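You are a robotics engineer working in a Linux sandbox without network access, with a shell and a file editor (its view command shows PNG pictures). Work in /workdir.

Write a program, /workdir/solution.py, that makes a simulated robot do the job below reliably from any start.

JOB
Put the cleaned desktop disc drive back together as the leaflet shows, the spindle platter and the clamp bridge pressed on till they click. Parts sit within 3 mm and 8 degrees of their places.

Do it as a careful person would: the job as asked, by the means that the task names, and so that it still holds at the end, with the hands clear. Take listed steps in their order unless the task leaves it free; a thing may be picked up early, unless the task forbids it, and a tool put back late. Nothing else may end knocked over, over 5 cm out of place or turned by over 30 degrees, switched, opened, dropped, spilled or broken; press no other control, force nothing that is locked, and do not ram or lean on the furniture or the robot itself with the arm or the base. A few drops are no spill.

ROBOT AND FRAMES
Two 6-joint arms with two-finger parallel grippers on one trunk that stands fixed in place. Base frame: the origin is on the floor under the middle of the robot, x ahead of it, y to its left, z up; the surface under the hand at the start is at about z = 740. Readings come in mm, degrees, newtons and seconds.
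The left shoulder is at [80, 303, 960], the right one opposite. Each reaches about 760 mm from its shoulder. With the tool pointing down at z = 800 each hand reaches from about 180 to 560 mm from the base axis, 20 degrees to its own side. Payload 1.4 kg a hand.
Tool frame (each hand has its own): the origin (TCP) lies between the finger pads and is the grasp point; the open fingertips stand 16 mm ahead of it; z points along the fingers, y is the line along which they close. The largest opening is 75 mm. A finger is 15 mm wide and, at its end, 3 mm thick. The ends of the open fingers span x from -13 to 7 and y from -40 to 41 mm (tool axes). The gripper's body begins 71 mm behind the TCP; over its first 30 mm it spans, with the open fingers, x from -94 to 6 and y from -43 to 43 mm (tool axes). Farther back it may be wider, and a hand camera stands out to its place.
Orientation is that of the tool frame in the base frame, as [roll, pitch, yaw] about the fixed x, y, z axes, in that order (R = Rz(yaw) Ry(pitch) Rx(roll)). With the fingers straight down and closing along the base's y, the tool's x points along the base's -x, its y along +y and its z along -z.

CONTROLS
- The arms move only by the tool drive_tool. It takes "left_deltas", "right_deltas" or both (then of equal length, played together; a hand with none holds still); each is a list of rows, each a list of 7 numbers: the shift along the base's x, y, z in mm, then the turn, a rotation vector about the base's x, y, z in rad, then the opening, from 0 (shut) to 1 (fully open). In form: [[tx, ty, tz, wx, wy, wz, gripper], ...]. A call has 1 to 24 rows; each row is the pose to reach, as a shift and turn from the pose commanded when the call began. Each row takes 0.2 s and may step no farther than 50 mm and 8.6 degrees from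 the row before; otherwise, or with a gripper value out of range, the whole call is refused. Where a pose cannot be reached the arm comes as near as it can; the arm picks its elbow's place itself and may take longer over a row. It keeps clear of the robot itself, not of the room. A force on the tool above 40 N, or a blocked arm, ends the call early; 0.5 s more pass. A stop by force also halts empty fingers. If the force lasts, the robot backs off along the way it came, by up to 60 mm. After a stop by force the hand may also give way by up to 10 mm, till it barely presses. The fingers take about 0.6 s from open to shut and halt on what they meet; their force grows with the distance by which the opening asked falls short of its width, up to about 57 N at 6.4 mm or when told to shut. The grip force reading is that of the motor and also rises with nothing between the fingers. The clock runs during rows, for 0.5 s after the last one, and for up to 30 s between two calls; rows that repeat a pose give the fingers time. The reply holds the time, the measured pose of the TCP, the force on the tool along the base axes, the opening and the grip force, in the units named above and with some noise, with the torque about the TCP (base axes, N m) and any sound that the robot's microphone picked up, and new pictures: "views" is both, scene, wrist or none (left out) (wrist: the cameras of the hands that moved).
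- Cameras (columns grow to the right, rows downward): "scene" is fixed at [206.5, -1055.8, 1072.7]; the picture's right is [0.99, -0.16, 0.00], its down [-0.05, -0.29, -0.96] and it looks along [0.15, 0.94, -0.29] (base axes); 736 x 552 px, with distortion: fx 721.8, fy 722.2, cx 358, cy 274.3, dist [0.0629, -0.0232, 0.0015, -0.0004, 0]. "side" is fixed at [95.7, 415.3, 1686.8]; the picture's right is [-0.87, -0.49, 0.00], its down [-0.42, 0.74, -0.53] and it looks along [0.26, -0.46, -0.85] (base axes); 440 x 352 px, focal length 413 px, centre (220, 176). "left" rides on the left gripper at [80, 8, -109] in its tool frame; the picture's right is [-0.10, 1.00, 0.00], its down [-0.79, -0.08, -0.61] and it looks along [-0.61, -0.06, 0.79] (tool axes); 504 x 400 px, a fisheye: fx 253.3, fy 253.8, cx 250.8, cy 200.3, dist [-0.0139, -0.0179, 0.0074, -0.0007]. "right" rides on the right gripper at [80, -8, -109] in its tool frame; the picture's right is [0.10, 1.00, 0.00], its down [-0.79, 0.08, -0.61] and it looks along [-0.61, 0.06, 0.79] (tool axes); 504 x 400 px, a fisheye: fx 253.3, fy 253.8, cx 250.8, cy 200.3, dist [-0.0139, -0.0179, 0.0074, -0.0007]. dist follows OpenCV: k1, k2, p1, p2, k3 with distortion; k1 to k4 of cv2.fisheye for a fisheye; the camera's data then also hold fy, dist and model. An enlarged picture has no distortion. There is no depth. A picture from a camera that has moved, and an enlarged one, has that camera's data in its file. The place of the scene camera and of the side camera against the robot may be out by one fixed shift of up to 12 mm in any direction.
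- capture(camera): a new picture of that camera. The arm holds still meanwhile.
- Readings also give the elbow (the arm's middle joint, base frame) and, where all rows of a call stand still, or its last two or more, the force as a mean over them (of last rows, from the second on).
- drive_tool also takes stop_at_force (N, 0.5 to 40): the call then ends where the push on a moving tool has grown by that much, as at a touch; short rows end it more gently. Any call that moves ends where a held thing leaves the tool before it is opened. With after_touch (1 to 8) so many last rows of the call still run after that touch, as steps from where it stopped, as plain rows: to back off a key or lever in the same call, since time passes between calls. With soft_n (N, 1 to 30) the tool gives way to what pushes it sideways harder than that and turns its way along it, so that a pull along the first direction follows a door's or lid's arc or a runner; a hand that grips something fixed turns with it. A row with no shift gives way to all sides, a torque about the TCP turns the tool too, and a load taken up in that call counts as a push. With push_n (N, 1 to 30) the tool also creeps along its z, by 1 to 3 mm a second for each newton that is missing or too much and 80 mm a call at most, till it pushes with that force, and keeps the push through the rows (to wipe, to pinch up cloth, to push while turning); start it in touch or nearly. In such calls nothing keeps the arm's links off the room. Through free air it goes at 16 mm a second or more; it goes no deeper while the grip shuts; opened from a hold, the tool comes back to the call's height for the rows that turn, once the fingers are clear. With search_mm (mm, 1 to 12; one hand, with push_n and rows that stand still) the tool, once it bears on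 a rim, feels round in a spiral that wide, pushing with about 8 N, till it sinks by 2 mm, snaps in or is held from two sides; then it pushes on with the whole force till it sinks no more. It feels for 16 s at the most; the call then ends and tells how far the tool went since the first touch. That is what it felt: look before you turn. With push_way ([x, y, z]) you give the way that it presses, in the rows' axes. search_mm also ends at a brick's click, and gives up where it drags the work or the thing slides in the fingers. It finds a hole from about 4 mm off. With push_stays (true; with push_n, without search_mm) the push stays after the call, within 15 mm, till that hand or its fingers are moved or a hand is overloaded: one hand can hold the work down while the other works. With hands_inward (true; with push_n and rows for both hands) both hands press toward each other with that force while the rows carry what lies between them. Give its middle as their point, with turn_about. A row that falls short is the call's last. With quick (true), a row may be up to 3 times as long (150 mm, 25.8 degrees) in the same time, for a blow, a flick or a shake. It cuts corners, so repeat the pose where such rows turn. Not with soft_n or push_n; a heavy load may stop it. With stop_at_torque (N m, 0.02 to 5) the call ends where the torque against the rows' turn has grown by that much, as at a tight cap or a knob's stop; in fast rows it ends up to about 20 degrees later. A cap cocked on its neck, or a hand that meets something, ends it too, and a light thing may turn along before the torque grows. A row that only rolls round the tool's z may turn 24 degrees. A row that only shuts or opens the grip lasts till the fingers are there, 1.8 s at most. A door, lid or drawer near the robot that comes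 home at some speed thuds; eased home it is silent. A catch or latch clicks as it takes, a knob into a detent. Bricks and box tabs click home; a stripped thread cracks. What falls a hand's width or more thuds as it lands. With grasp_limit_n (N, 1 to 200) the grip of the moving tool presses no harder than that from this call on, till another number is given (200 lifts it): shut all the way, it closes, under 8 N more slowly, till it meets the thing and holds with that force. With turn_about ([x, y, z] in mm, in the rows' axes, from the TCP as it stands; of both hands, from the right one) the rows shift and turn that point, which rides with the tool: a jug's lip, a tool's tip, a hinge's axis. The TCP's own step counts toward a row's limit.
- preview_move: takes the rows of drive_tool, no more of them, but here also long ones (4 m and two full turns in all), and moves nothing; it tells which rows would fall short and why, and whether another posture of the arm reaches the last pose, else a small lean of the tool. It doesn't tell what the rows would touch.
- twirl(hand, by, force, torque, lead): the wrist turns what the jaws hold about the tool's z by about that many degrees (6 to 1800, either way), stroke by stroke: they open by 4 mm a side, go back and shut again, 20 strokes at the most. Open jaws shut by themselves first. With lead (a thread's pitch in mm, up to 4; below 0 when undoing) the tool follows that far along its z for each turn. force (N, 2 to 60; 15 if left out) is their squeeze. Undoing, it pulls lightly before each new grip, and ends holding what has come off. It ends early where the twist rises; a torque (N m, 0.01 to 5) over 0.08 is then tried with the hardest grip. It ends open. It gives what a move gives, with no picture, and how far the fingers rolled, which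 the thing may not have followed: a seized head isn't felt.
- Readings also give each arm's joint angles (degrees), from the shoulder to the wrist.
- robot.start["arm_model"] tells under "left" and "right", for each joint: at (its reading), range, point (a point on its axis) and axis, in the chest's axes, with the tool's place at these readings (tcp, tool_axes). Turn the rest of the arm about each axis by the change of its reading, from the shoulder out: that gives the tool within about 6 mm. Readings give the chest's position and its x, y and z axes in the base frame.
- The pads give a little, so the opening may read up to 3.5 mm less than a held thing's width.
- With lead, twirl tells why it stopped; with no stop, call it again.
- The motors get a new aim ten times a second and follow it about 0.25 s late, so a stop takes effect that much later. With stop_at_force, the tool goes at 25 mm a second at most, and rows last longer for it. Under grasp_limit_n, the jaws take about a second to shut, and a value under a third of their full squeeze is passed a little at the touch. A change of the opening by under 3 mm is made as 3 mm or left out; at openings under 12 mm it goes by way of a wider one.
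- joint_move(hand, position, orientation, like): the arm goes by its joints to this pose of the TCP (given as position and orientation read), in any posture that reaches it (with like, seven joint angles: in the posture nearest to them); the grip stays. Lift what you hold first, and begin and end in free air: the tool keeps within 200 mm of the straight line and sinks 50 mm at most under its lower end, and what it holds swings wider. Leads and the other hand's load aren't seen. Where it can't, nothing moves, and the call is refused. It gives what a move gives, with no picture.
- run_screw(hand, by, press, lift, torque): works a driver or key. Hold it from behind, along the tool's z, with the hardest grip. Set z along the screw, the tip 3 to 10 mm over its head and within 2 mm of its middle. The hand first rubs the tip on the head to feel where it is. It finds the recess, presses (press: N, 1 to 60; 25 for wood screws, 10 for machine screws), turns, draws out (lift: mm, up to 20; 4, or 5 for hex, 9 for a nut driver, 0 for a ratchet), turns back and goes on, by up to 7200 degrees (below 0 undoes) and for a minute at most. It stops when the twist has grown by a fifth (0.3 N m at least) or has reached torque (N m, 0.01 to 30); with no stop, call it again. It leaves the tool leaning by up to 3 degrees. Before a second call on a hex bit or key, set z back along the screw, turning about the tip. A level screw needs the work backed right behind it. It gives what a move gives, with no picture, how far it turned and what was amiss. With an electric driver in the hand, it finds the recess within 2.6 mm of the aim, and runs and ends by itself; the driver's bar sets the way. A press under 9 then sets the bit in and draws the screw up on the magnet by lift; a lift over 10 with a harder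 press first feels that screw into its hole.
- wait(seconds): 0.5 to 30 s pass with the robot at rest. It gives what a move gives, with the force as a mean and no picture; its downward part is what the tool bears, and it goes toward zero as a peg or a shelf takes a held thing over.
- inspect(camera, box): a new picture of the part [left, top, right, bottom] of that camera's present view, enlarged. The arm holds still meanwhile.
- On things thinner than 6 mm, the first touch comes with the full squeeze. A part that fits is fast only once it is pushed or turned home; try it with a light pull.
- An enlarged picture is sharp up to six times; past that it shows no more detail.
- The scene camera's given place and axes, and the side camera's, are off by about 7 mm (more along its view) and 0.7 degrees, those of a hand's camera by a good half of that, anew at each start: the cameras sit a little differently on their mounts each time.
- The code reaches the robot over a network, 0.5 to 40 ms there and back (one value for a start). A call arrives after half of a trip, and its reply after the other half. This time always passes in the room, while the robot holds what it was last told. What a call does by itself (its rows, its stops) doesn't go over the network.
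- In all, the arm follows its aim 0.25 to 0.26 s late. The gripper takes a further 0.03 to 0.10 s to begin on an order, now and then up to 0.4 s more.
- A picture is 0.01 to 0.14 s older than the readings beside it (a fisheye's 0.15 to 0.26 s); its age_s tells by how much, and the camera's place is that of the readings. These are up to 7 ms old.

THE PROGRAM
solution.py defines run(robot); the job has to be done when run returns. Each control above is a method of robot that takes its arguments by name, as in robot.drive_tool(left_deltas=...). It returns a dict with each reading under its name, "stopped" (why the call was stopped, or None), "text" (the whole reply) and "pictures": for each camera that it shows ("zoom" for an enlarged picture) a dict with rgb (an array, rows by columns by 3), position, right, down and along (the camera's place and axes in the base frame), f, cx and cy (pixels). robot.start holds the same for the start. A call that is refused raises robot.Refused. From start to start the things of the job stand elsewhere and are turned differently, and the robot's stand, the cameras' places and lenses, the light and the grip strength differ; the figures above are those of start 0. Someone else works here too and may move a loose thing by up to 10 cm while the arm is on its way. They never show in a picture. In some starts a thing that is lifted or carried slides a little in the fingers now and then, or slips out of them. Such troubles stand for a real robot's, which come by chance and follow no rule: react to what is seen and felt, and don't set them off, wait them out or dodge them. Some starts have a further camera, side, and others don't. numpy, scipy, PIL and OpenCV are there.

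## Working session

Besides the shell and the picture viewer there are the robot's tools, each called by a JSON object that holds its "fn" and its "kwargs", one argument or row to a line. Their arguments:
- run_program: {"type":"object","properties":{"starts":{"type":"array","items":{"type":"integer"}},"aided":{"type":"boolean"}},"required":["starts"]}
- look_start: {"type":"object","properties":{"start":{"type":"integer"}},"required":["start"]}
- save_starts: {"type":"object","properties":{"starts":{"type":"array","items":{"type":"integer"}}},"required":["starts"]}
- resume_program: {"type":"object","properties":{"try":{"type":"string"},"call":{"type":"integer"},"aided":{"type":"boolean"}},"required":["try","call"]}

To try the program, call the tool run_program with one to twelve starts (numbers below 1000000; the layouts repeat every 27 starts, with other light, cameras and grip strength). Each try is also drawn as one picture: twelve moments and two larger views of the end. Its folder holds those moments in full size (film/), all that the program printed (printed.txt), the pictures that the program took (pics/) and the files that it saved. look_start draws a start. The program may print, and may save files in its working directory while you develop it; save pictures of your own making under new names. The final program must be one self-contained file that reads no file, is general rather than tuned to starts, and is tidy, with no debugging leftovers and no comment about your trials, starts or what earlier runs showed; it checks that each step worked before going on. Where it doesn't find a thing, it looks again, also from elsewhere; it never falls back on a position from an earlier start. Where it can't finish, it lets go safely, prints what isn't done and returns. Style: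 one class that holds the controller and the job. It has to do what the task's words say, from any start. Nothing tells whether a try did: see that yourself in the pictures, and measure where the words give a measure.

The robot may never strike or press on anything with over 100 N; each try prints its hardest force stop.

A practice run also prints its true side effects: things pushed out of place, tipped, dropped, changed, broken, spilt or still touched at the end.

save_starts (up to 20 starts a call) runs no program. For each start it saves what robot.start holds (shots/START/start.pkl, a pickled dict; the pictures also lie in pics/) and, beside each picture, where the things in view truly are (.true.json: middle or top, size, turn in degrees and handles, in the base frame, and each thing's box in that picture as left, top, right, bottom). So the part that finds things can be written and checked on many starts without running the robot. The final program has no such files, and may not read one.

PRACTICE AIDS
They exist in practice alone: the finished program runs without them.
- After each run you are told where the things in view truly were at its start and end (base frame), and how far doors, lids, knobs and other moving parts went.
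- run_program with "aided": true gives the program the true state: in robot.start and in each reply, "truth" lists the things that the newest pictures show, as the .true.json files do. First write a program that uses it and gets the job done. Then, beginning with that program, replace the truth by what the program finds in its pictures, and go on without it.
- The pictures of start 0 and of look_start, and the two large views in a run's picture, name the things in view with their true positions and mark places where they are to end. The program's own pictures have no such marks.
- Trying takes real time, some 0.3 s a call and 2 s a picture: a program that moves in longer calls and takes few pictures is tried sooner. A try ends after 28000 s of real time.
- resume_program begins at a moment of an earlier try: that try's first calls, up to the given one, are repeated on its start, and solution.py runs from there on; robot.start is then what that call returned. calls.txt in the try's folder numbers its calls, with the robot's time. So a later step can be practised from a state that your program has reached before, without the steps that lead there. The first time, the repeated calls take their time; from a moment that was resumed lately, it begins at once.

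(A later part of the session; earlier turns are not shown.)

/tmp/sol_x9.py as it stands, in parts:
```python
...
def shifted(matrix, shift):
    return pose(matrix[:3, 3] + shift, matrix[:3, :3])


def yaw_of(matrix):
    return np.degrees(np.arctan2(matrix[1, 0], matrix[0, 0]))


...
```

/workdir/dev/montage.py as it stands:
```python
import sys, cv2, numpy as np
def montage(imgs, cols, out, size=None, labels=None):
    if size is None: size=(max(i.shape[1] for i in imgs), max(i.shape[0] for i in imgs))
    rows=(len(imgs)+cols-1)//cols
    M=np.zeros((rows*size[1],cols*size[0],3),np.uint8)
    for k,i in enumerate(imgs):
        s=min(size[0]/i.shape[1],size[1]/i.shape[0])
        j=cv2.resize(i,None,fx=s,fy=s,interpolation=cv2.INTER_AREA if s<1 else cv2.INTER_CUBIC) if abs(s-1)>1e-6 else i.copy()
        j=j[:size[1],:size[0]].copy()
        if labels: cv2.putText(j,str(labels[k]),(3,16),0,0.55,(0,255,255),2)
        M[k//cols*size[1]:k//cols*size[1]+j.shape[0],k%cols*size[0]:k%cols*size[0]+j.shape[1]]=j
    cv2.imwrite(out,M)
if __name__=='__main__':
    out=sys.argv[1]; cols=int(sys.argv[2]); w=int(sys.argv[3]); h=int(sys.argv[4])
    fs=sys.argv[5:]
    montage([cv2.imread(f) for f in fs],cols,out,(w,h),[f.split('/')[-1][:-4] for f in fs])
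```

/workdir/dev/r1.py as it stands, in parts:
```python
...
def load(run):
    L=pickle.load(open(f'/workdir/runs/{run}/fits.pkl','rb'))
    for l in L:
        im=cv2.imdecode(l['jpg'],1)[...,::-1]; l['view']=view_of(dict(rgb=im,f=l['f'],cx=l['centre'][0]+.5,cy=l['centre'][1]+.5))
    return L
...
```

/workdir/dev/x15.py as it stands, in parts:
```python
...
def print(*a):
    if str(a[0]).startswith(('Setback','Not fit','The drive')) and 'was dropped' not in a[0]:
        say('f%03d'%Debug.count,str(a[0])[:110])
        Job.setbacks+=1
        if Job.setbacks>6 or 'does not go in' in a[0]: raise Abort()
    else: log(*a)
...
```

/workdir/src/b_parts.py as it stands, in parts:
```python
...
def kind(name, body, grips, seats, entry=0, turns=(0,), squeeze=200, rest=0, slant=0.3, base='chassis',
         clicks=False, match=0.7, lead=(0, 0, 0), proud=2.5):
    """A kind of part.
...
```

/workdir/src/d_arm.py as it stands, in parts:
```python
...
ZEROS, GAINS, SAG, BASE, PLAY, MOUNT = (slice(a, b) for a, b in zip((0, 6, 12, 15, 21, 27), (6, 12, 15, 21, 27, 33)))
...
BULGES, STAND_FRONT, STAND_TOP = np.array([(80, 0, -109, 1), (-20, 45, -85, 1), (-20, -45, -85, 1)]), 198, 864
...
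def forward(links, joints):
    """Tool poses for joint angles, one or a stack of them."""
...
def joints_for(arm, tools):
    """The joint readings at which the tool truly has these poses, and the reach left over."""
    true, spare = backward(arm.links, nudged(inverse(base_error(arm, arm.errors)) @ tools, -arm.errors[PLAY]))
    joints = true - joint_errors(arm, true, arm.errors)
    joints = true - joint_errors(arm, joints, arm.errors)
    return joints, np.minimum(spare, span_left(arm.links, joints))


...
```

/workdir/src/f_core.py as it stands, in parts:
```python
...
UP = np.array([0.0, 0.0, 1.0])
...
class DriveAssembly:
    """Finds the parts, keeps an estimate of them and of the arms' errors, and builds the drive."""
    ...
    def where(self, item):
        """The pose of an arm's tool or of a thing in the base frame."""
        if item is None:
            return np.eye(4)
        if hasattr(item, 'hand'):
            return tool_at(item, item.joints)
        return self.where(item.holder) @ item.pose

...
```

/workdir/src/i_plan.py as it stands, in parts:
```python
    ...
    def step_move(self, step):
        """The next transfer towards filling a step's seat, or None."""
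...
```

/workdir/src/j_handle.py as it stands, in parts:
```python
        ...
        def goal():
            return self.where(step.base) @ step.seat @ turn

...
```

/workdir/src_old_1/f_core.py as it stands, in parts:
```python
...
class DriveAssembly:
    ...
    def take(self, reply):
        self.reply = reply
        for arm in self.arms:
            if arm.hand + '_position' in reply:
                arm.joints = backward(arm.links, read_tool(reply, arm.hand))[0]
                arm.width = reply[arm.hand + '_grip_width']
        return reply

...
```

```bash
cd /workdir; cat src/j_handle.py; cat dev/x9.py dev/debug.py dev/build.py
```

```text
    # ------------------------------------------------------------ taking and putting down

    def lose(self, thing, why):
        thing.lost = True
        raise Setback(f'the {thing.kind.name} {why}')

    def sight(self, arm, thing, upset=ON_TABLE):
        """Look at a thing under the hand, from higher up if need be."""
        if not self.look(arm, thing, upset):
            self.rise(arm, 45)
            if not self.look(arm, thing, upset):
                self.lose(thing, 'is not where it should be')

    def pick(self, arm, thing, grasp):
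        """Take a thing up."""
        def target(height):
            return shifted(self.where(thing) @ grasp.tool, UP * height)

        clear, arm.opening = thing.kind.body.high[2] - grasp.level + 4, grasp.opening
        self.travel(arm, target(clear + 20))
        self.sight(arm, thing)
        self.go(arm, [target(clear + 1)], pace=10)
        if not self.look(arm, thing):
            self.rise(arm, 20)
            self.sight(arm, thing)
        self.settle(arm, target(clear), 1.5)
        self.go(arm, [target(0.5)], pace=5, hold=1)
        self.settle(arm, target(0), 2)
        self.forget_play(arm)
        holder, taken_at = thing.holder, self.where(arm)
        self.attach(thing, arm)
        self.loosen(thing, grasp.upset)
        self.set_fingers(arm, 0, thing.kind.squeeze)
        arm.load, arm.hold = thing, grasp
        if -4.5 - 2 * thing.kind.soft < arm.width - grasp.width < 4.5:
            self.rise(arm, 20, pace=6)
            if self.check_grip(arm):
                return
            self.go(arm, [taken_at], pace=5, touching=True)
        self.let_go(arm, holder, SLID)
        self.rise(arm, clear + 20)
        self.sight(arm, thing, SLID)
        raise Setback(f'the {thing.kind.name} was not gripped well')

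    def check_grip(self, arm):
        """Measure how the held thing lies in the fingers, where it may slide or swivel; tells whether it showed."""
        thing = arm.load
        thing.body, pads = squashed(thing, arm.width), inverse(thing.pose) @ PADS
        slide = adjoint(pads) @ spread((1.2, 0.5, 1.2), (2, 7, 2)) @ adjoint(pads).T + spread((0, 0, 3), 0)
        view = self.zoom_on(arm, apply(self.where(thing), thing.body.points), 16)
        fits = [self.fit_item(arm, view, thing, slide, share=0.5)]
        if not fits[0] or fits[0].match < thing.kind.match + 0.05:
            fits += [self.fit_item(arm, view, thing, slide, pads @ turns_about(1, angle) @ inverse(pads))
                     for angle in np.radians([-24, -12, 12, 24])]
        found = best_of(fits)
        if found and self.surprise(arm, thing, found) > 3.5:
            if found.match < thing.kind.match:
                return False
            self.loosen(thing, 3 * slide)
        if found:
            self.absorb(arm, thing, found)
        return bool(found)

    def tool_for(self, thing, goal, grasp):
        """Where the tool must be for the thing that it holds to be at its goal."""
        if thing.kind.turns is None:
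            twist = grasp.tool[:3, :3] @ thing.pose[:3, :3]
            goal = goal @ pose(yaw=np.degrees(np.arctan2(twist[1, 0] - twist[0, 1], twist[0, 0] + twist[1, 1])))
        return goal @ inverse(thing.pose)

    def can_hold(self, arm, tool):
        """Whether a loaded arm reaches a pose of its tool, and its gripper has room there."""
        gaps = self.gaps(apply(tool, gripper_points(round(arm.width))), TIGHT, [arm.load])
        return np.isfinite(posture_cost(arm, np.array([tool, shifted(tool, UP * HOVER)]))).all() and gaps.min() > -1.5

    def let_go(self, arm, holder, upset):
        """Open the fingers a little and leave the held thing to a new holder."""
        thing, arm.load = arm.load, None
        self.attach(thing, holder)
        self.loosen(thing, upset)
        thing.body = thing.kind.body
        self.set_fingers(arm, arm.width + 9)

    def set_down(self, arm, thing, goal, grasp):
        """Stand the held thing on the table, aslant if the arm cannot level it."""
        def target(height):
            tool = self.tool_for(thing, goal, grasp)
            if not self.can_hold(arm, tool):
                tool = goal @ grasp.tool
                lowest = apply(tool, np.vstack([apply(thing.pose, thing.body.points), gripper_points(round(arm.width))]))
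                height += TABLE_Z - lowest[:, 2].min()
            return shifted(tool, UP * height)

        self.travel(arm, target(18 + thing.body.radius / 5))
        self.check_grip(arm)
        self.go(arm, [target(18), target(5)], pace=5, hold=1)
        self.go(arm, [target(-2)], pace=2.5, hold=1, touching=True)
        self.bear(arm, arm.motors, 1 + 3 * (thing is self.chassis))
        self.let_go(arm, None, 0 * ON_TABLE)
        thing.pose = levelled(thing.pose, TABLE_Z)
        self.doubt[thing.block[2:5], :] = self.doubt[:, thing.block[2:5]] = 0
        self.loosen(thing, ON_TABLE)
        self.rise(arm, thing.body.high[2] - grasp.level + 24)
        self.sight(arm, thing)

    # ------------------------------------------------------------ fitting a part

    def marks(self):
        """The chassis and the parts last fitted that tell how it is turned."""
        return [self.chassis] + [step.part for step in self.steps if step.part and step.kind.turns][-2:]

    def look_at_seat(self, arm, step, aside=0):
        """Measure the drive around a step's seat, by what shows best first; tells whether any of it showed."""
        around = apply(self.where(step.base) @ step.seat, [(x + aside, y, 5) for x in (-50, 50) for y in (-50, 50)])
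        view, fits = self.zoom_on(arm, around), []
        for mark in self.marks():
            carry = adjoint(inverse(self.where(mark)) @ self.where(self.chassis))
            found = self.fit_item(arm, view, mark, carry @ ON_TABLE @ carry.T)
            if found and found.support > 80:
                fits.append((mark, found))
        fits.sort(key=lambda pair: (0.6 - pair[1].match) * min(pair[1].support, 300))
        for rank, (mark, found) in enumerate(fits):
            if self.surprise(arm, mark, found) > 4:
                if found.match < 0.8 or rank and mark is self.chassis:
                    continue
                self.loosen(*((mark, NUDGED) if rank else (self.chassis, ON_TABLE)))
            self.absorb(arm, mark, found)
        return bool(fits)

    def learn_seat(self, arm, step, tool):
        """Look at a seat with the empty hand, for a part so wide that it will hide most of the drive."""
        for mark in self.marks()[1:]:
            self.loosen(mark, NUDGED)
        for height in (60, 25):
            self.travel(arm, shifted(tool, UP * height))
            if not any([self.look_at_seat(arm, step, aside) for aside in (-45, 45)]):
                self.lose(self.chassis, 'is not where it should be')

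    def click_home(self, arm):
        """Press the held thing down harder and harder until it clicks."""
        rest = arm.motors
        for force in range(8, 30, 3):
            if self.clicked or not self.bear(arm, rest, force):
                break

    def glide(self, arm, tool):
        """Lower the tool past a pose in short steps that are each corrected sideways, until it is 3 mm below."""
        for height in (7, 5, 3, 1.3, -0.4, -2, -3.6, -3.6, -3.6):
            self.go(arm, [shifted(tool, UP * height)], pace=8, hold=1)
            print('  glide', self.where(arm)[:3, 3] - tool[:3, 3])
            if self.where(arm)[2, 3] < tool[2, 3] - 3:
                break

    def insert(self, arm, thing, step, turn, grasp):
        """Bring the held thing over its seat and let it down, feeling around if it does not go in."""
        def goal():
            return self.where(step.base) @ step.seat @ turn

        def target(height, aside=0):
            return shifted(self.tool_for(thing, goal(), grasp), UP * height + aside)

        def height():
            self.check_grip(arm)
            self.look_at_seat(arm, step)
            print('  offset', step_between(goal(), self.where(thing)) * [1, 1, 1, 57, 57, 57], self.reply[arm.hand + '_wrist_force'])
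            return self.where(thing)[2, 3] - goal()[2, 3]

        kind, entry, self.clicked = step.kind, step.kind.entry, False
        self.travel(arm, target(entry + 16 + thing.body.radius / 5))
        if not self.look_at_seat(arm, step):
            self.lose(self.chassis, 'is not where it should be')
        for aside in FEELERS @ pose(yaw=-np.degrees(arm.joints[0]))[:3, :3].T:
            if not (self.check_grip(arm) and self.can_hold(arm, target(0))):
                raise Setback(f'the {kind.name} has slid in the fingers')
            lead = aside + goal()[:3, :3] @ kind.lead
            self.go(arm, [target(entry + 12, lead), target(entry + 8, lead)], pace=6)
            height()
            self.glide(arm, target(entry, lead))
            if height() < entry - 2:
                self.go(arm, [target(entry / 3, lead / 2), target(-2)], pace=3, touching=True)
                self.bear(arm, arm.motors, 3.5)
                if kind.clicks:
                    self.click_home(arm)
                self.bear(arm, arm.motors, 1)
                if self.clicked if kind.clicks else height() < kind.proud:
                    return
            self.go(arm, [shifted(self.where(arm), UP * (target(entry + 12)[2, 3] - self.where(arm)[2, 3]))], pace=4)
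        raise Setback(f'the {kind.name} does not go in')

    def fit_part(self, arm, thing, step, goal, grasp):
        """Fit the held thing, let go of it and check that it has clicked home or is seen in its place."""
        turn = pose(yaw=yaw_of(inverse(self.where(step.base) @ step.seat) @ goal))
        self.insert(arm, thing, step, turn, grasp)
        self.let_go(arm, step.base, spread((1, 1, 2), 2))
        if step.kind.clicks:
            self.reset(thing, step.base, self.where(step.base) @ step.seat @ turn, NUDGED)
            step.part, thing.step = thing, step
        self.rise(arm, thing.body.high[2] - grasp.level + 22)
        self.look_at_seat(arm, step)
        if not step.part:
            self.sight(arm, thing, spread((2, 2, 4), 4))
            miss = step_between(step.seat @ turn, thing.pose)
            print('  seated', thing.kind.name, miss * [1, 1, 1, 57, 57, 57])
            if np.linalg.norm(miss[:3]) > 2.8 or np.degrees(np.linalg.norm(miss[3:6 if thing.kind.turns else 5])) > 6:
                raise Setback(f'the {thing.kind.name} does not sit in its place')
            step.part, thing.step = thing, step
def show(m): return '%s %s%d w%d'%(m.thing.kind.name,m.arm.hand[0].upper(),m.take.tilt,m.take.width)+(' SEAT' if m.step else ' >(%d,%d,%d)'%(*m.goal[:2,3],yaw_of(m.goal)))+' [%.1f]'%m.cost
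class Abort(BaseException): pass
def print(*a):
    if str(a[0]).startswith(('Setback','Not fit','The drive')):
        say('f%03d'%Debug.count,str(a[0])[:110])
        Job.setbacks+=1
        if Job.setbacks>Job.most or 'does not go in' in a[0]: raise Abort()
    else: log(*a)
import io
class _P(pickle.Pickler):
    def persistent_id(s,o): return 'Thing' if o is Thing else o.name if type(o) is Record and hasattr(o,'reliefs') else None
class _U(pickle.Unpickler):
    def persistent_load(s,p): return Thing if p=='Thing' else s.kinds[p]
class Job(Debug):
    moves=0; feels=0; setbacks=0; most=6
    def dump_state(self):
        with open('state%d.pkl'%Job.calls,'wb') as f: _P(f).dump({k:v for k,v in self.__dict__.items() if k not in('robot','reply','shots','kinds')})
    def load_state(self,path):
        u=_U(open(path,'rb')); u.kinds=self.kinds; self.__dict__.update(u.load())
        for t in self.things: t.body=t.kind.body
    def next_move(self,step):
        if STATES: self.dump_state()
        return super().next_move(step)
    def carry_out(self,m):
        Job.moves+=1; log('==',show(m),'t=%.0f real %.0f call %d'%(self.reply['t'],time.time()-Debug.t0,Job.calls)); super().carry_out(m)
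    def survey(self):
        super().survey(); self.draw_map(); log('lost',[t.kind.name for t in self.things if t.lost],'off',self.versus_truth())
    def pick(self,arm,th,g):
        super().pick(arm,th,g); log('  picked w %.1f F %.1f'%(arm.width,self.reply[arm.hand+'_grasp_force']),fmt(step_between(inverse(g.tool),th.pose)))
    def check_grip(self,arm):
        th=arm.load; b=th.pose; r=super().check_grip(arm); e=step_between(b,th.pose)
        if np.degrees(np.linalg.norm(e[3:5]))>4 or np.linalg.norm(e[:3])>3: log('  SLID',th.kind.name,fmt(e))
        return r
    def let_go(self,arm,holder,upset):
        if 'left the tool' in self.reply['text']: log('  SLIP',arm.load.kind.name,'at',self.where(arm.load)[:3,3])
        super().let_go(arm,holder,upset)
    def bear(self,arm,rest,force):
        r=super().bear(arm,rest,force); log('  bear',force,self.reply[arm.hand+'_wrist_force'],self.where(arm)[:3,3]-tool_at(arm,rest)[:3,3]); return r
    def glide(self,arm,tool):
        Job.feels+=1; super().glide(arm,tool)
    def set_fingers(self,arm,opening,force=200):
        super().set_fingers(arm,opening,force)
        if opening==0: log('  shut w %.1f F %.1f'%(arm.width,self.reply[arm.hand+'_grasp_force']))
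class Counting:
    def __init__(s,r): s.r=r
    def __getattr__(s,n):
        a=getattr(s.r,n)
        if n in('drive_tool','inspect','capture','wait'):
            def f(**k): Job.calls+=1; return a(**k)
            return f
        return a
STATES=True
def run(robot):
    j=Job(Counting(robot))
    try: j.build()
    except Abort: pass
    finally: j.dump(); say('moves',Job.moves,'plunges',Job.feels,'real %.0f cpu %.0f'%(time.time()-Debug.t0,time.process_time()))
import time, pickle
np.set_printoptions(precision=1,suppress=True,linewidth=190)
NAMES={'drive chassis':'chassis','controller board':'board','rubber damper':'damper','motor deck':'deck','laser pickup':'pickup','large gear':'white gear','small gear':'red gear','medium gear':'yellow gear','disc loader':'loader','clamp disc':'clamp','spindle platter':'platter','clamp bridge':'bridge'}
def truth_pose(t):
    zc=t['centre'][2]-t['size'][2]/2 if t['tilt'] else t['foot_top_z'][0]
    return pose([t['centre'][0],t['centre'][1],zc],yaw=t['yaw'])
def fmt(e): return '%s %s'%(e[:3],np.degrees(e[3:]))
_LOG=[]
def log(*a):
    if not _LOG: _LOG.append(open('log.txt','w'))
    _print(*a,file=_LOG[0],flush=True)
_print=print
def say(*a): log(*a); _print(*a)

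_fit=fit; _last=[None]
def fit(*a,**k):
    _last[0]=_fit(*a,**k); return _last[0]
class Debug(DriveAssembly):
    count=0; verbose=True; log=[]; t0=time.time(); save=True; calls=0
    def fit_item(self,arm,view,item,*a,**k):
        expected,slope=self.sighting(arm,item)
        r=super().fit_item(arm,view,item,*a,**k); f=_last[0]; name='fingers' if item is arm else item.kind.name
        self.show(arm,view,name,f,'none' if not f else 'm=%.2f n=%d s=%.1f %s%s'%(f.match,f.support,self.surprise(arm,item,f),fmt(step_between(expected,f.place)),'' if r else ' REJECT'))
        if f and Debug.keep: Debug.log.append(dict(n=Debug.count,hand=arm.hand,name=name,joints=arm.joints,place=f.place,information=f.information,match=f.match,expected=expected,f=view.f,centre=view.centre,held=getattr(item,'holder',None) is arm,scene=[(t.kind.name,inverse(self.camera(arm))@self.where(t)) for t in self.things if t is not item and not t.lost],tool=inverse(self.camera(arm))@self.where(arm),width=arm.width,jpg=cv2.imencode('.jpg',view.image[...,::-1].astype(np.uint8),[1,95])[1]))
        return r
    keep=False
    def show(self,arm,view,name,f,text):
        Debug.count+=1
        if Debug.save:
            im=(255*(view.image[...,::-1]/255)**.75).astype(np.uint8).copy()
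            if f:
                for p,m,w in zip(project(view,apply(f.place,f.edges.points)),f.miss,f.weight):
                    cv2.circle(im,tuple(np.rint(p*16).astype(int)),14,(0,255,0) if abs(m)<1 and w>0.05*f.weight.max() else (0,0,255),-1,cv2.LINE_AA,4)
            cv2.imwrite('f%03d_%s.jpg'%(Debug.count,name.replace(' ','')),im,[1,85])
        if self.verbose: log('   f%03d %s %s'%(Debug.count,arm.hand[0],name),text)
    def note(self,arm,view,thing,f):
        self.show(arm,view,thing.kind.name,f,'spot none' if not f else 'spot %s m=%.2f n=%d at %s'%('NEW' if thing.lost else 's=%.1f'%self.surprise(arm,thing,f),f.match,f.support,(self.camera(arm)@f.place)[:3,3]))
    entries=[]
    def enter(self,arm,thing,f):
        Debug.entries.append((arm.hand,arm.joints,self.things.index(thing),dict(place=f.place,information=f.information,pull=f.pull,bias=f.bias,match=f.match))); super().enter(arm,thing,f)
    def absorb(self,arm,item,f):
        if item is arm: Debug.entries.append((arm.hand,arm.joints,-1,dict(place=f.place,information=f.information,pull=f.pull,bias=f.bias,match=f.match)))
        super().absorb(arm,item,f)
    def versus_truth(self):
        out=[]
        for t in self.robot.start.get('truth',[]):
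            if t['name'] in NAMES:
                c=[x for x in self.named(NAMES[t['name']]) if not x.lost]; T=truth_pose(t)
                x=min(c,key=lambda x:np.linalg.norm(self.where(x)[:2,3]-T[:2,3]),default=None)
                if x is None: out.append(NAMES[t['name']]+' LOST'); continue
                d=self.where(x)[:3,3]-T[:3,3]; dy=(yaw_of(self.where(x))-t['yaw']+90*len(x.kind.turns or 'ab'))%180-90*len(x.kind.turns or 'ab') if 0 else ((yaw_of(self.where(x))-t['yaw']+180/len(x.kind.turns))%(360/len(x.kind.turns))-180/len(x.kind.turns) if x.kind.turns else 0)
                log('  truth',x.kind.name,d,'%.1f'%dy,'tilt %.1f/%s'%(tilt_of(self.where(x)),t['tilt']))
                if np.abs(d).max()>20 or abs(d[2])>4 or abs(dy)>4: out.append('%s %s %.0f'%(x.kind.name,d,dy))
        return out[:3]
    def send(self,arm,readings,*a,**k):
        r=super().send(arm,readings,*a,**k)
        extra=[l for l in self.reply['text'].split('\n') if not l.startswith(('left_','right_','chest','t:','left joints allow','right joints allow','stops so far','stopped in'))]
        if extra or not r: log('   !',self.reply['stopped'],extra)
        return r
    def from_truth(self,truth=None):
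        for t in truth or self.robot.start['truth']:
            if t['name'] in NAMES:
                x=next(x for x in self.named(NAMES[t['name']]) if x.lost); x.lost=False
                self.reset(x,None,truth_pose(t),spread((.5,.5,.3),(.3,.3,.5)) if not t['tilt'] else spread(3,6))
    def draw_map(self,name='map.png'):
        I=np.zeros((*self.bare.shape,3),np.uint8); I[self.bare]=(150,120,85); I[...,2]=np.maximum(I[...,2],np.minimum(255,(self.tall>0)*(100+self.tall/2)))
        for t in self.present(): I[self.footprint(t,TIGHT)]=t.kind.body.colours[0 if t.kind.name not in ('chassis',) and 'gear' not in t.kind.name else 1][::-1]
        cv2.imwrite(name,I[::-1,::-1])
    def state(self):
        return pickle.dumps({k:v for k,v in self.__dict__.items() if k not in('robot','reply')})
    def named(self,name): return [t for t in self.things if t.kind.name==name]
    def dump(self):
        if Debug.keep: pickle.dump(Debug.log,open('fits.pkl','wb'))
import sys,glob
src=''.join(open(f).read() for f in sorted(glob.glob('/workdir/src/[a-z]_*.py')))
for extra in sys.argv[1:]: src+='\n\n'+open('/workdir/dev/'+extra+'.py').read()
open('/workdir/solution.py','w').write(src); compile(src,'solution.py','exec'); print(len(src.splitlines()),'lines')
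```

```bash
cd /workdir; cat dev/l.sh dev/m.sh dev/sub.py dev/env.py; ls runs | tail -15; du -sh runs; df -h . | tail -1; grep -n "Setback" runs/035_start*/log.txt | cut -c1-170
```

```text
#!/bin/bash
# l.sh RUN_startS : events only
grep -n -E "^==|picked|   !|Setback|seated|offset|SLI" /workdir/runs/$1/log.txt | cut -c1-${2:-150}
#!/bin/bash
# m.sh run cols size n1 n2 ...
d=$(ls -d /workdir/runs/$1_start* 2>/dev/null | head -1); [ -d /workdir/runs/$1 ] && d=/workdir/runs/$1; c=$2; s=$3; shift 3; fs=""
for n in "$@"; do fs="$fs $(ls $d/f$(printf %03d $n)_*.jpg)"; done
python3 /workdir/dev/montage.py /workdir/view/a.png $c $s $s $fs
def _p(p): return '/workdir/'+(p if '/' in p else 'src/'+p+'.py')
def sub(p,a,b,n=1):
    p=_p(p); s=open(p).read(); assert a in s,(p,a); open(p,'w').write(s.replace(a,b,n))
def cut(p,a,b,new):
    p=_p(p); s=open(p).read(); i=s.index(a); k=s.index(b,i) if b else len(s); open(p,'w').write(s[:i]+new+s[k:])
import os,glob
exec(compile(''.join(open(f).read() for f in sorted(glob.glob('/workdir/src/[a-z]_*.py'))),'src','exec'))
exec(open('/workdir/dev/vis.py').read())
np.set_printoptions(precision=2,suppress=True,linewidth=190)
NAMES={'drive chassis':'chassis','controller board':'board','rubber damper':'damper','motor deck':'deck','laser pickup':'pickup','large gear':'white gear','small gear':'red gear','medium gear':'yellow gear','disc loader':'loader','clamp disc':'clamp','spindle platter':'platter','clamp bridge':'bridge'}
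034_start21
034_start25
034_start26
035_start54
035_start55
035_start56
035_start57
035_start58
035_start59
035_start61
035_start63
035_start67
035_start68
035_start69
035_start70
7.9G	runs
/dev/vda        252G  9.6G   72G  12% /
runs/035_start55/log.txt:363:f244 Setback: the deck is not where it should be.
runs/035_start55/log.txt:375:f255 Setback: there is no way to go on with the damper.
runs/035_start55/log.txt:376:f255 Setback: there is no way to go on with the damper.
runs/035_start55/log.txt:377:f255 Setback: there is no way to go on with the damper.
runs/035_start57/log.txt:523:f311 Setback: the chassis is not where it should be.
runs/035_start58/log.txt:275:f166 Setback: the damper has slid in the fingers.
runs/035_start58/log.txt:479:f279 Setback: the platter is not where it should be.
runs/035_start63/log.txt:151:f108 Setback: the damper was not gripped well.
runs/035_start63/log.txt:383:f232 Setback: the white gear is not where it should be.
runs/035_start63/log.txt:554:f328 Setback: the chassis is not where it should be.
runs/035_start63/log.txt:556:f329 Setback: there is no way to go on with the loader.
runs/035_start63/log.txt:557:f329 Setback: there is no way to go on with the loader.
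runs/035_start67/log.txt:156:f111 Setback: the damper has slid in the fingers.
runs/035_start67/log.txt:334:f205 Setback: the red gear is not where it should be.
runs/035_start70/log.txt:459:f262 Setback: the left arm was stopped (out of reach).
runs/035_start70/log.txt:462:f262 Setback: the left arm was stopped (out of reach).
runs/035_start70/log.txt:465:f262 Setback: the left arm was stopped (out of reach).
runs/035_start70/log.txt:468:f262 Setback: the left arm was stopped (out of reach).
runs/035_start70/log.txt:471:f262 Setback: the left arm was stopped (stopped in row 4 (left hand): the arm was blocked (arm near the robot's bod
runs/035_start70/log.txt:474:f262 Setback: the left arm was stopped (out of reach).
runs/035_start70/log.txt:543:f305 Setback: the loader has slipped out of the fingers.
```

```bash
cd /workdir; cat dev/x15.py; cat dev/p2.py; cat dev/truth.py
```

```text
class Drop(Job):
    dropped=set()
    def insert(self,arm,thing,step,turn,grasp):
        key=id(step)
        if key not in Drop.dropped:
            Drop.dropped.add(key); rng=np.random.default_rng(len(Drop.dropped)+int(self.robot.start['left_position'][0]*10))
            goal=self.where(step.base)@step.seat@turn
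            to=self.where(thing)[:3,3]-goal[:3,3]; to[2]=0
            d=unit(to)*rng.uniform(5,60)
            self.travel(arm,shifted(self.tool_for(thing,goal,grasp),UP*(step.kind.entry+20+thing.body.radius/5)+d))
            log('  DROP',thing.kind.name,self.where(thing)[:3,3])
            w=arm.width; self.let_go(arm,None,SLID); thing.pose=shifted(thing.pose,np.r_[rng.normal(0,12,2),0])
            self.lose(thing,'was dropped')
        super().insert(arm,thing,step,turn,grasp)
    def survey(self):
        self.from_truth(); self.bare[:]=True
        for arm in self.arms: self.look_at_fingers(arm)
    def map_bench(self): pass
    def search_nearby(self,thing):
        t=time.process_time(); r=super().search_nearby(thing); W=self.where(thing)
        say(' nearby',thing.kind.name,r,W[:3,3],'tilt %.0f'%tilt_of(W),'in' if thing.holder else '','cpu %.0f'%(time.process_time()-t))
        log([ (t['name'],t['centre'],t['tilt']) for t in self.robot.capture(camera='scene')['truth'] if NAMES.get(t['name'])==thing.kind.name])
        return r
STATES=False
Job.most=40
def print(*a):
    if str(a[0]).startswith(('Setback','Not fit','The drive')) and 'was dropped' not in a[0]:
        say('f%03d'%Debug.count,str(a[0])[:110])
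        Job.setbacks+=1
        if Job.setbacks>6 or 'does not go in' in a[0]: raise Abort()
    else: log(*a)
def run(robot):
    j=Drop(Counting(robot))
    try: j.build()
    except Abort: pass
    finally: say('moves',Job.moves,'plunges',Job.feels,'real %.0f cpu %.0f'%(time.time()-Debug.t0,time.process_time()))
exec(open('/workdir/dev/lay.py').read())
ims=[]; V='-v' in sys.argv
def show(m): return '%s%s%d'%(m.thing.kind.name[:3],m.arm.hand[0].upper(),m.take.tilt)+('' if m.step else '>(%d,%d%s)'%(*m.goal[:2,3],',%d'%yaw_of(m.goal) if m.thing.kind.turns else ''))+('[%.0f]'%m.cost if m.cost>5 else '')
def do(j,m):
    t=m.thing
    if m.step: t.holder=m.step.base; t.pose=inverse(j.where(t.holder))@m.goal; t.step=m.step; m.step.part=t
    else: t.pose=m.goal
for s in [int(a) for a in sys.argv[1:] if a!='-v'] or range(27):
    j=layout(s); t0=time.time(); out=[]
    for k in range(8):
        m=j.site_move()
        if not m: break
        out.append(show(m)); do(j,m)
    t1=time.time(); I=picture(j); cv2.putText(I,str(s),(3,14),0,.5,(255,255,255),1); ims.append(I); out.append('|%.0f|'%j.outlook(j.where(j.chassis)[None])[0])
    for st in j.steps:
        for k in range(6):
            m=j.step_move(st)
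            if not m: out.append('FAIL-'+st.kind.name); break
            out.append(show(m)); do(j,m)
            if st.part: break
        if not st.part:
            t=next(t for t in j.things if t.kind is st.kind and not t.step); t.holder=st.base; t.pose=st.seat; t.step=st; st.part=t; t.lost=False
    print(s,'%.0f+%.0fs'%(t1-t0,time.time()-t1),' '.join(out),flush=True)
sheet(ims,'/workdir/view/p%s.png'%sys.argv[1])
import json,glob
def truth(s):
    out={}
    for f in sorted(glob.glob(f'/workdir/shots/{s}/pics/*.true.json')):
        for t in json.load(open(f))['things']:
            out[(t['name'],tuple(t['centre']))]=t
    return list(out.values())
```

```bash
cd /workdir; sed -n 450,476p runs/035_start70/log.txt | cut -c1-420; sed -n 505,545p runs/035_start57/log.txt | cut -c1-170; sed -n 540,560p runs/035_start63/log.txt | cut -c1-170
```

```text
  bear 14 [-0.5, -0.9, 13.3] [-1.5 -0.9 -2. ]
   ! None ['heard: snap']
  bear 17 [-0.5, -0.5, 17.4] [-2.1 -1.8 -3.8]
  bear 1 [-1.0, -0.6, 1.1] [1.1 2.4 3. ]
   f260 r chassis m=0.94 n=678 s=1.0 [-0.4  0.5  0.3] [-0.  -0.   0.1]
   f261 r board none
   f262 r deck m=0.90 n=150 s=1.1 [-0.5  0.3  0.4] [ 0.1 -0.1  0.2]
== pickup L0 w44 SEAT [1.6] t=487 real 831 call 488
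   ! None ["left hand out of reach, approached as far as the arm can: row 10 (row 10: the arm would meet the robot's body; short by 25.0 mm and 5.0 degrees)"]
f262 Setback: the left arm was stopped (out of reach).
== pickup L10 w44 SEAT [2.3] t=504 real 839 call 493
   ! None ["left hand out of reach, approached as far as the arm can: row 3 (row 3: the arm would meet the robot's body; short by 16.0 mm and 5.0 degrees)"]
f262 Setback: the left arm was stopped (out of reach).
== pickup L0 w44 SEAT [3.0] t=507 real 841 call 495
   ! None ["left hand out of reach, approached as far as the arm can: row 3 (row 3: the arm would meet the robot's body; short by 23.0 mm and 7.0 degrees)"]
f262 Setback: the left arm was stopped (out of reach).
== pickup L-10 w22 >(326,308,140) [3.7] t=510 real 843 call 497
   ! None ["left hand out of reach, approached as far as the arm can: row 2 (row 2: the arm would meet the robot's body; short by 6.0 mm and 1.0 degrees)"]
f262 Setback: the left arm was stopped (out of reach).
== pickup L10 w44 SEAT [3.7] t=513 real 844 call 499
   ! stopped in row 4 (left hand): the arm was blocked (arm near the robot's body); the commanded pose is now the measured one []
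f262 Setback: the left arm was stopped (stopped in row 4 (left hand): the arm was blocked (arm near the robot's bod
== pickup L0 w44 SEAT [4.4] t=514 real 845 call 500
   ! None ["left hand out of reach, approached as far as the arm can: row 3 (row 3: the arm would meet the robot's body; short by 15.0 mm and 0.0 degrees)"]
f262 Setback: the left arm was stopped (out of reach).
== pickup R10 w22 >(308,0,20) [4.5] t=517 real 847 call 502
   f263 r pickup m=0.82 n=366 s=0.8 [ 0.7 -0.3  0.7] [-0.1 -0.1 -0.4]
   f296 l pickup m=0.97 n=116 s=1.0 [-0.4  1.5 -0.3] [-0.5  0.1  0.5]
   f297 l chassis m=0.97 n=319 s=1.4 [ 0.2 -0.  -0.2] [ 0.3 -0.2  0.1]
   f298 l deck m=0.98 n=86 s=0.6 [ 0.1  0.1 -0.2] [ 0.2 -0.   0.1]
   f299 l pickup m=0.99 n=76 s=0.6 [ 0.3  0.5 -0.8] [-0.2  0.   0.1]
   f300 l chassis m=0.94 n=334 s=1.2 [ 1.  -0.3  0.3] [-0.1 -0.2 -0.1]
   f301 l deck m=0.98 n=154 s=1.1 [ 1.1 -0.3  0.4] [ 0.  -0.2 -0.1]
   f302 l pickup m=0.96 n=107 s=1.3 [ 1.5  0.3 -0.3] [-0.  -0.1 -0.2]
   f303 l chassis m=0.95 n=275 s=0.8 [-0.1 -0.1 -0.1] [-0.   0.   0.1]
   f304 l deck m=0.99 n=85 s=1.3 [-0.2 -0.   0.2] [-0. -0.  0.]
   f305 l pickup m=0.95 n=62 s=0.4 [ 0.1  0.2 -0.2] [0.  0.1 0.2]
   f306 l loader m=0.85 n=269 s=0.7 [-0.1 -0.   0.2] [-0.2  0.5 -0.2]
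   f307 l loader m=0.82 n=301 s=1.8 [-1.3  0.3 -0.6] [-0.   0.1  0.2]
  shut w 37.0 F 60.1
   f308 l loader m=0.82 n=310 s=0.5 [ 0.  -0.4 -0.3] [-0.1  0.1  0. ]
  picked w 37.0 F 59.9 [-0.  -0.5 -0.1] [-0.1  0.   0.1]
   f309 l chassis m=0.76 n=72 s=5.6 [ 0.2 -2.1 -2.9] [1.9 1.1 1.3]
   f310 l deck m=0.98 n=61 s=1.6 [ 0.7  1.3 -1.1] [ 0.6 -0.2  0.4]
   f311 l pickup m=0.98 n=76 s=0.8 [ 0.5  1.4 -1. ] [-0.  -0.2  0.3]
f311 Setback: the chassis is not where it should be.
   f312 r chassis spot NEW m=0.93 n=655 at [417.1 -19.  739.4]
== loader L10 w38 >(344,176,-160) [3.7] t=551 real 847 call 543
   f313 l loader m=0.84 n=309 s=1.0 [-0.  -0.1 -0.1] [ 0.  -0.  -0.1]
  bear 1 [0.4, -0.3, -0.8] [0.6 0.7 0.7]
   f314 l loader m=0.91 n=271 s=4.7 [ 0.  -0.2 -3. ] [-2.5 -0.2 -0.1]
== loader L20 w38 SEAT [1.4] t=571 real 861 call 552
   f315 l chassis m=0.86 n=462 s=1.1 [0.  0.4 1.4] [ 0.  -0.4  0.2]
   f316 l deck m=0.96 n=170 s=0.9 [-0.1  0.4  1.3] [ 0.2 -0.4  0.2]
   f317 l pickup m=0.96 n=109 s=0.6 [0.1 1.1 0.5] [ 0.1 -0.3  0.3]
   f318 l chassis m=0.96 n=293 s=1.0 [ 0.1  0.  -0.3] [-0.2 -0.3 -0. ]
   f319 l deck m=0.97 n=90 s=2.3 [-0.3 -0.   0.4] [ 0.2 -0.3  0. ]
   f320 l pickup m=0.95 n=66 s=0.7 [ 0.   0.3 -0.4] [0.  0.3 0.4]
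   f321 l chassis m=0.89 n=443 s=0.6 [-0.   0.1 -0.1] [ 0.1 -0.   0.1]
   f322 l deck m=0.95 n=150 s=0.2 [-0.   0.  -0.1] [0.  0.1 0. ]
   f323 l pickup m=0.96 n=96 s=0.5 [ 0.2  0.7 -0.7] [-0.1 -0.1 -0. ]
   f324 l chassis m=0.95 n=238 s=1.4 [-0.4 -0.1  0.4] [-0.2  0.3 -0. ]
   f325 l deck m=0.95 n=81 s=1.6 [-0.3 -0.1  0.4] [0.  0.1 0.1]
   f326 l pickup m=0.95 n=60 s=1.1 [-0.   0.3 -0.1] [0.3 0.2 0.5]
   f327 l loader m=0.90 n=254 s=2.6 [-0.9 -0.5 -2.2] [-1.2  0.3  0. ]
   f328 l loader m=0.89 n=268 s=1.2 [-0.  -0.5 -0.5] [-0.3  0.   0.1]
  shut w 37.0 F 59.4
   f329 l loader m=0.90 n=260 s=0.2 [ 0.  -0.1 -0.1] [-0.2 -0.  -0. ]
   f317 l chassis m=0.92 n=337 s=1.5 [1.3 0.3 0.7] [-0.2 -0.1 -0.1]
   f318 l deck m=0.96 n=187 s=1.3 [1.3 0.3 0.7] [ 0.2 -0.1 -0. ]
   f319 l pickup m=0.97 n=107 s=1.7 [1.6 0.8 0.4] [ 0.9 -0.1 -0. ]
   f320 l chassis m=0.90 n=256 s=0.9 [-0.1 -0.  -0. ] [0.1 0.  0. ]
   f321 l deck m=0.97 n=106 s=1.6 [-0.2 -0.   0.3] [0.3 0.1 0.1]
   f322 l pickup m=0.94 n=62 s=0.9 [ 0.   0.3 -0.2] [0.8 0.2 0.1]
   f323 l loader m=0.83 n=276 s=0.7 [-0.4 -0.3  0.8] [-0.3  0.4  0.1]
   f324 l loader m=0.82 n=308 s=0.7 [-0.3 -0.2 -0.4] [-0.1  0.  -0. ]
  shut w 37.1 F 57.3
   f325 l loader m=0.80 n=310 s=0.6 [ 0.7 -0.3  0.1] [-0.  -0.2 -0.2]
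  picked w 37.1 F 56.8 [-0.2 -1.3 -0.2] [ 0.1 -0.  -0.4]
   f326 l chassis m=0.55 n=76 s=7.2 [-5.  -3.8  7.3] [-2.5  0.7 -1.3] REJECT
   f327 l deck m=0.97 n=56 s=1.0 [ 0.2  0.8 -1. ] [0.4 0.  0.1]
   f328 l pickup m=0.98 n=75 s=0.8 [-0.   0.8 -0.5] [ 0.6 -0.2  0. ]
f328 Setback: the chassis is not where it should be.
   f329 r chassis spot NEW m=0.93 n=641 at [399.4 -19.3 739.9]
f329 Setback: there is no way to go on with the loader.
f329 Setback: there is no way to go on with the loader.
== loader L10 w38 >(326,462,180) [5.2] t=642 real 954 call 594
   f330 l loader m=0.74 n=309 s=0.7 [0. 0. 0.] [ 0.1 -0.2  0.1]
   f331 l loader m=0.42 n=307 s=26.3 [-0.5  3.1 -5.6] [ 4.6  1.7 -0.4] REJECT
```

```bash
cd /workdir; cat dev/lay.py; grep -n -i "deck\|lost" runs/035_start55/log.txt | head -40 | cut -c1-170
```

```text
exec(open('/workdir/dev/env.py').read())
import time,pickle,sys
class Rb: pass
_j=[None]
def layout(s,errors=True):
    f=sorted(glob.glob(f'/workdir/runs/02[0-3]_start{s}/survey.pkl'))[-1]; D=pickle.load(open(f,'rb'))
    r=Rb(); r.start=pickle.load(open(f'/workdir/shots/{s}/start.pkl','rb'))
    if _j[0] is None: _j[0]=DriveAssembly(r)
    j=_j[0]; j.robot=r; j.reply=r.start; j.doubt=np.zeros((0,0)); j.arms=[j.new_arm('left',1),j.new_arm('right',-1)]
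    j.things=[j.new_thing(k) for k in j.kinds.values() for _ in k.seats or 'a']; j.chassis=j.things[0]
    for t,(n,p,lost) in zip(j.things,D['things']): assert n==t.kind.name; t.pose=p.copy(); t.lost=lost
    for a,e in zip(j.arms,D['errors']): a.errors=e.copy()*errors
    bases={t.kind.name:t for t in j.things}
    for st in j.steps: st.part=None; st.base=bases[st.kind.base]
    j.bare,j.tall=D['bare'].copy(),D['tall'].copy()
    return j
def picture(j):
    I=np.zeros((*j.bare.shape,3),np.uint8); I[j.bare]=(150,120,85); I[...,2]=np.maximum(I[...,2],np.minimum(255,(j.tall>0)*(100+j.tall/2)))
    for t in j.present(): I[j.footprint(t,TIGHT)]=t.kind.body.colours[0 if t.kind.name not in ('chassis',) and 'gear' not in t.kind.name else 1][::-1]
    I[int((400-BENCH_LOW[0])/4),::3]=255; I[::3,int(-BENCH_LOW[1]/4)]=255
    return I[::-1,::-1].copy()
def sheet(ims,name,cols=4):
    while len(ims)%cols: ims.append(ims[0]*0)
    cv2.imwrite(name,np.vstack([np.hstack([np.pad(i,((2,2),(2,2),(0,0)),constant_values=255) for i in ims[k:k+cols]]) for k in range(0,len(ims),cols)]))
5:   f005 l deck spot NEW m=0.22 n=269 at [479.8 476.2 759.3]
6:   f006 l deck spot NEW m=0.20 n=126 at [ 262.4 -189.   778.8]
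20:   f020 l deck spot NEW m=0.17 n=281 at [569.6  13.2 777.6]
21:   f021 l deck spot NEW m=0.32 n=97 at [636.6  -2.9 739. ]
31:   f031 l deck spot NEW m=0.41 n=361 at [771.1 198.6 757.8]
32:   f032 l deck spot NEW m=0.33 n=121 at [599.  165.8 753.7]
37:   f037 l deck spot NEW m=0.74 n=58 at [577.2 -35.4 731. ]
91:   f091 l deck spot s=9.8 m=0.55 n=99 at [568.8   6.1 740.4]
147:  truth deck [ 54.4 471.4  -6.2] -29.6 tilt 5.1/7
156:lost ['damper'] off ['damper [-42.9 178.4  -0.1] 0', 'deck [ 54.4 471.4  -6.2] -30']
360:== deck R35 w26 >(542,-154,100) [3.7] t=380 real 676 call 407
361:   f243 r deck m=0.12 n=305 s=19.7 [-23.  -24.6  39.6] [ -5.3 -10.2   6.2] REJECT
362:   f244 r deck m=0.02 n=300 s=6.6 [26.6  8.7 20.3] [2.9 1.4 5. ] REJECT
363:f244 Setback: the deck is not where it should be.
364:   f245 r deck spot NEW m=0.21 n=200 at [ 650.2 -105.6  773.9]
365:   f246 r deck spot NEW m=0.42 n=192 at [ 715.9 -137.9  777.8]
366:   f247 r deck spot NEW m=0.20 n=193 at [605.8  45.9 756.7]
367:   f248 l deck spot NEW m=0.30 n=144 at [795.1  27.  720.7]
368:   f249 l deck spot NEW m=0.17 n=108 at [417.8 -90.1 744.2]
369:   f250 l deck spot NEW m=0.19 n=188 at [ 603.2 -142.7  767.7]
370:   f251 r deck spot NEW m=0.44 n=124 at [ 529.6 -502.4  735.4]
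371:   f252 r deck spot NEW m=0.53 n=121 at [621.7 238.  727.3]
372:   f253 l deck spot NEW m=0.24 n=465 at [761.6  44.3 761. ]
373:   f254 l deck spot NEW m=0.14 n=122 at [623.3 171.9 740.5]
374:   f255 r deck spot NEW m=0.98 n=132 at [ 516.5 -493.1  745.5]
378:f255 Not fitted: damper, yellow gear, red gear, white gear, deck, platter, pickup, loader, bridge, clamp.
```

```bash
cd /workdir; ls runs/035_start70 | grep -v "^f[0-9]" | head -50; sed -n 488,503p runs/035_start70/calls.txt | cut -c1-600
```

```text
calls.txt
film
film.png
log.txt
map.png
pics
printed.txt
solution.py
state108.pkl
state125.pkl
state162.pkl
state180.pkl
state214.pkl
state248.pkl
state281.pkl
state314.pkl
state348.pkl
state381.pkl
state414.pkl
state452.pkl
state488.pkl
state493.pkl
state495.pkl
state497.pkl
state499.pkl
state500.pkl
state502.pkl
state525.pkl
state560.pkl
state90.pkl
488 486.9 s inspect
489 492.5 s drive_tool
490 493.8 s drive_tool
491 499.1 s drive_tool
492 501.7 s drive_tool
493 503.6 s drive_tool
494 504.7 s drive_tool
495 506.6 s drive_tool
496 507.9 s drive_tool
497 509.8 s drive_tool
498 510.9 s drive_tool
499 512.8 s drive_tool
500 514.0 s drive_tool
501 515.3 s drive_tool
502 517.2 s drive_tool
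503 522.9 s drive_tool
```

```bash
cd /workdir; export OMP_NUM_THREADS=1 OPENBLAS_NUM_THREADS=1; cat > dev/st.py <<'EOF'
exec(open('/workdir/dev/env.py').read())
import pickle,sys,time
class _U(pickle.Unpickler):
    def persistent_load(s,p): return Thing if p=='Thing' else s.kinds[p]
class Rb: pass
_j=[None]
def state(path,s=0):
    if _j[0] is None:
        r=Rb(); r.start=pickle.load(open(f'/workdir/shots/{s}/start.pkl','rb')); _j[0]=DriveAssembly(r)
    j=_j[0]; u=_U(open(path,'rb')); u.kinds=j.kinds; j.__dict__.update(u.load())
    for t in j.things: t.body=t.kind.body
    return j
def show(m): return '%s %s%d w%d'%(m.thing.kind.name,m.arm.hand[0].upper(),m.take.tilt,m.take.width)+(' SEAT' if m.step else ' >(%d,%d,%d)'%(*m.goal[:2,3],yaw_of(m.goal)))+' [%.1f]'%m.cost if m else 'None'
EOF
cat > /tmp/t.py <<'EOF'
exec(open('/workdir/dev/st.py').read())
for n in (488,493,495,497,499,500,502):
    j=state(f'/workdir/runs/035_start70/state{n}.pkl')
    a=j.arms[0]; st=next(s for s in j.steps if not s.part); m=j.step_move(st)
    T=j.where(m.thing)@m.take.tool; T=shifted(T,UP*30)
    print(n,show(m),'now',np.degrees(a.motors),forward(a.links,a.motors)[:3,3])
    q=joints_for(m.arm,T)[0]; R=forward(m.arm.links,q)
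    print('   q',np.degrees(q),'true',T[:3,3],'read',R[:3,3],'bulges true',(T@BULGES.T)[:3].T.round().tolist(),'read',(R@BULGES.T)[:3].T.round().tolist())
    print('   errs',np.degrees(a.errors[ZEROS]),a.errors[BASE][:3])
EOF
timeout 300 python3 /tmp/t.py | cut -c1-330
```

```text
488 pickup L0 w44 SEAT [1.6] now [-23.7    5.98 102.3   71.65  87.77  -8.3 ] [294.1 402.6 962.5]
   q [ 56.77  19.5  129.28  30.83  87.08 -90.4 ] true [252.7   77.19 790.52] read [247.64  78.09 788.35] bulges true [[320.0, 121.0, 899.0], [260.0, 29.0, 876.0], [211.0, 105.0, 875.0]] read [[319.0, 125.0, 893.0], [259.0, 32.0, 875.0], [210.0, 108.0, 874.0]]
   errs [ 0.43 -0.19  0.33 -0.36  2.45  0.29] [ 0.   -6.33  0.51]
493 pickup L10 w44 SEAT [2.3] now [ 52.11  12.63 124.01  42.84  87.34 -85.07] [265.3  94.7 838.8]
   q [ 50.55  19.08 128.09  33.6   77.02 -96.72] true [253.9   77.97 791.27] read [249.12  78.2  790.51] bulges true [[336.0, 132.0, 885.0], [274.0, 38.0, 879.0], [225.0, 114.0, 878.0]] read [[335.0, 135.0, 879.0], [273.0, 41.0, 878.0], [224.0, 117.0, 877.0]]
   errs [ 0.43 -0.19  0.33 -0.36  2.45  0.29] [ 0.   -6.33  0.51]
495 pickup L0 w44 SEAT [3.0] now [ 51.75  12.98 123.73  43.08  86.01 -86.84] [264.5  92.5 837.4]
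   q [ 56.77  19.5  129.28  30.83  87.08 -90.4 ] true [252.7   77.19 790.52] read [247.64  78.09 788.35] bulges true [[320.0, 121.0, 899.0], [260.0, 29.0, 876.0], [211.0, 105.0, 875.0]] read [[319.0, 125.0, 893.0], [259.0, 32.0, 875.0], [210.0, 108.0, 874.0]]
   errs [ 0.43 -0.19  0.33 -0.36  2.45  0.29] [ 0.   -6.33  0.51]
497 pickup L-10 w22 >(326,308,140) [3.7] now [ 52.    12.9  124.33  42.7   86.   -87.7 ] [262.6  92.9 835.5]
   q [ 49.67  36.32 105.09  48.21  88.29  -7.42] true [253.48  75.98 789.38] read [250.02  77.1  789.17] bulges true [[221.0, 127.0, 910.0], [310.0, 72.0, 870.0], [234.0, 23.0, 870.0]] read [[222.0, 132.0, 910.0], [309.0, 76.0, 867.0], [234.0, 27.0, 872.0]]
   errs [ 0.43 -0.19  0.33 -0.36  2.45  0.29] [ 0.   -6.33  0.51]
499 pickup L10 w44 SEAT [3.7] now [ 51.72  13.23 123.38  44.18  86.22 -85.25] [262.5  96.2 837.7]
   q [ 50.55  19.08 128.09  33.6   77.02 -96.72] true [253.9   77.97 791.27] read [249.12  78.2  790.51] bulges true [[336.0, 132.0, 885.0], [274.0, 38.0, 879.0], [225.0, 114.0, 878.0]] read [[335.0, 135.0, 879.0], [273.0, 41.0, 878.0], [224.0, 117.0, 877.0]]
   errs [ 0.43 -0.19  0.33 -0.36  2.45  0.29] [ 0.   -6.33  0.51]
500 pickup L0 w44 SEAT [4.4] now [ 51.97  14.75 125.24  41.1   86.1  -85.42] [259.6  97.3 823.7]
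   q [ 56.77  19.5  129.28  30.83  87.08 -90.4 ] true [252.7   77.19 790.52] read [247.64  78.09 788.35] bulges true [[320.0, 121.0, 899.0], [260.0, 29.0, 876.0], [211.0, 105.0, 875.0]] read [[319.0, 125.0, 893.0], [259.0, 32.0, 875.0], [210.0, 108.0, 874.0]]
   errs [ 0.43 -0.19  0.33 -0.36  2.45  0.29] [ 0.   -6.33  0.51]
502 pickup R10 w22 >(308,0,20) [4.5] now [ 52.39  12.64 123.89  44.39  86.22 -85.77] [258.5  95.9 838.6]
   q [-64.01  44.73  85.39  46.8   97.95  57.15] true [253.48  75.98 789.38] read [256.69  72.36 791.22] bulges true [[306.0, -6.0, 883.0], [213.0, 56.0, 877.0], [288.0, 105.0, 876.0]] read [[309.0, -7.0, 887.0], [217.0, 57.0, 880.0], [293.0, 104.0, 877.0]]
   errs [ 0.43 -0.19  0.33 -0.36  2.45  0.29] [ 0.   -6.33  0.51]
```

```bash
cd /workdir; ls runs/035_start70/film | head -20; ls runs/035_start70/pics | tail -5; ls start0/pics
```

```text
00_0s.png
01_24s.png
02_49s.png
03_96s.png
04_121s.png
05_153s.png
06_195s.png
07_243s.png
08_301s.png
09_419s.png
10_523s.png
11_617s.png
615_zoom.png
617_zoom.json
617_zoom.png
622_zoom.json
622_zoom.png
000_left.json
000_left.png
000_right.json
000_right.png
000_scene.json
000_scene.png
000_side.json
000_side.png
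```

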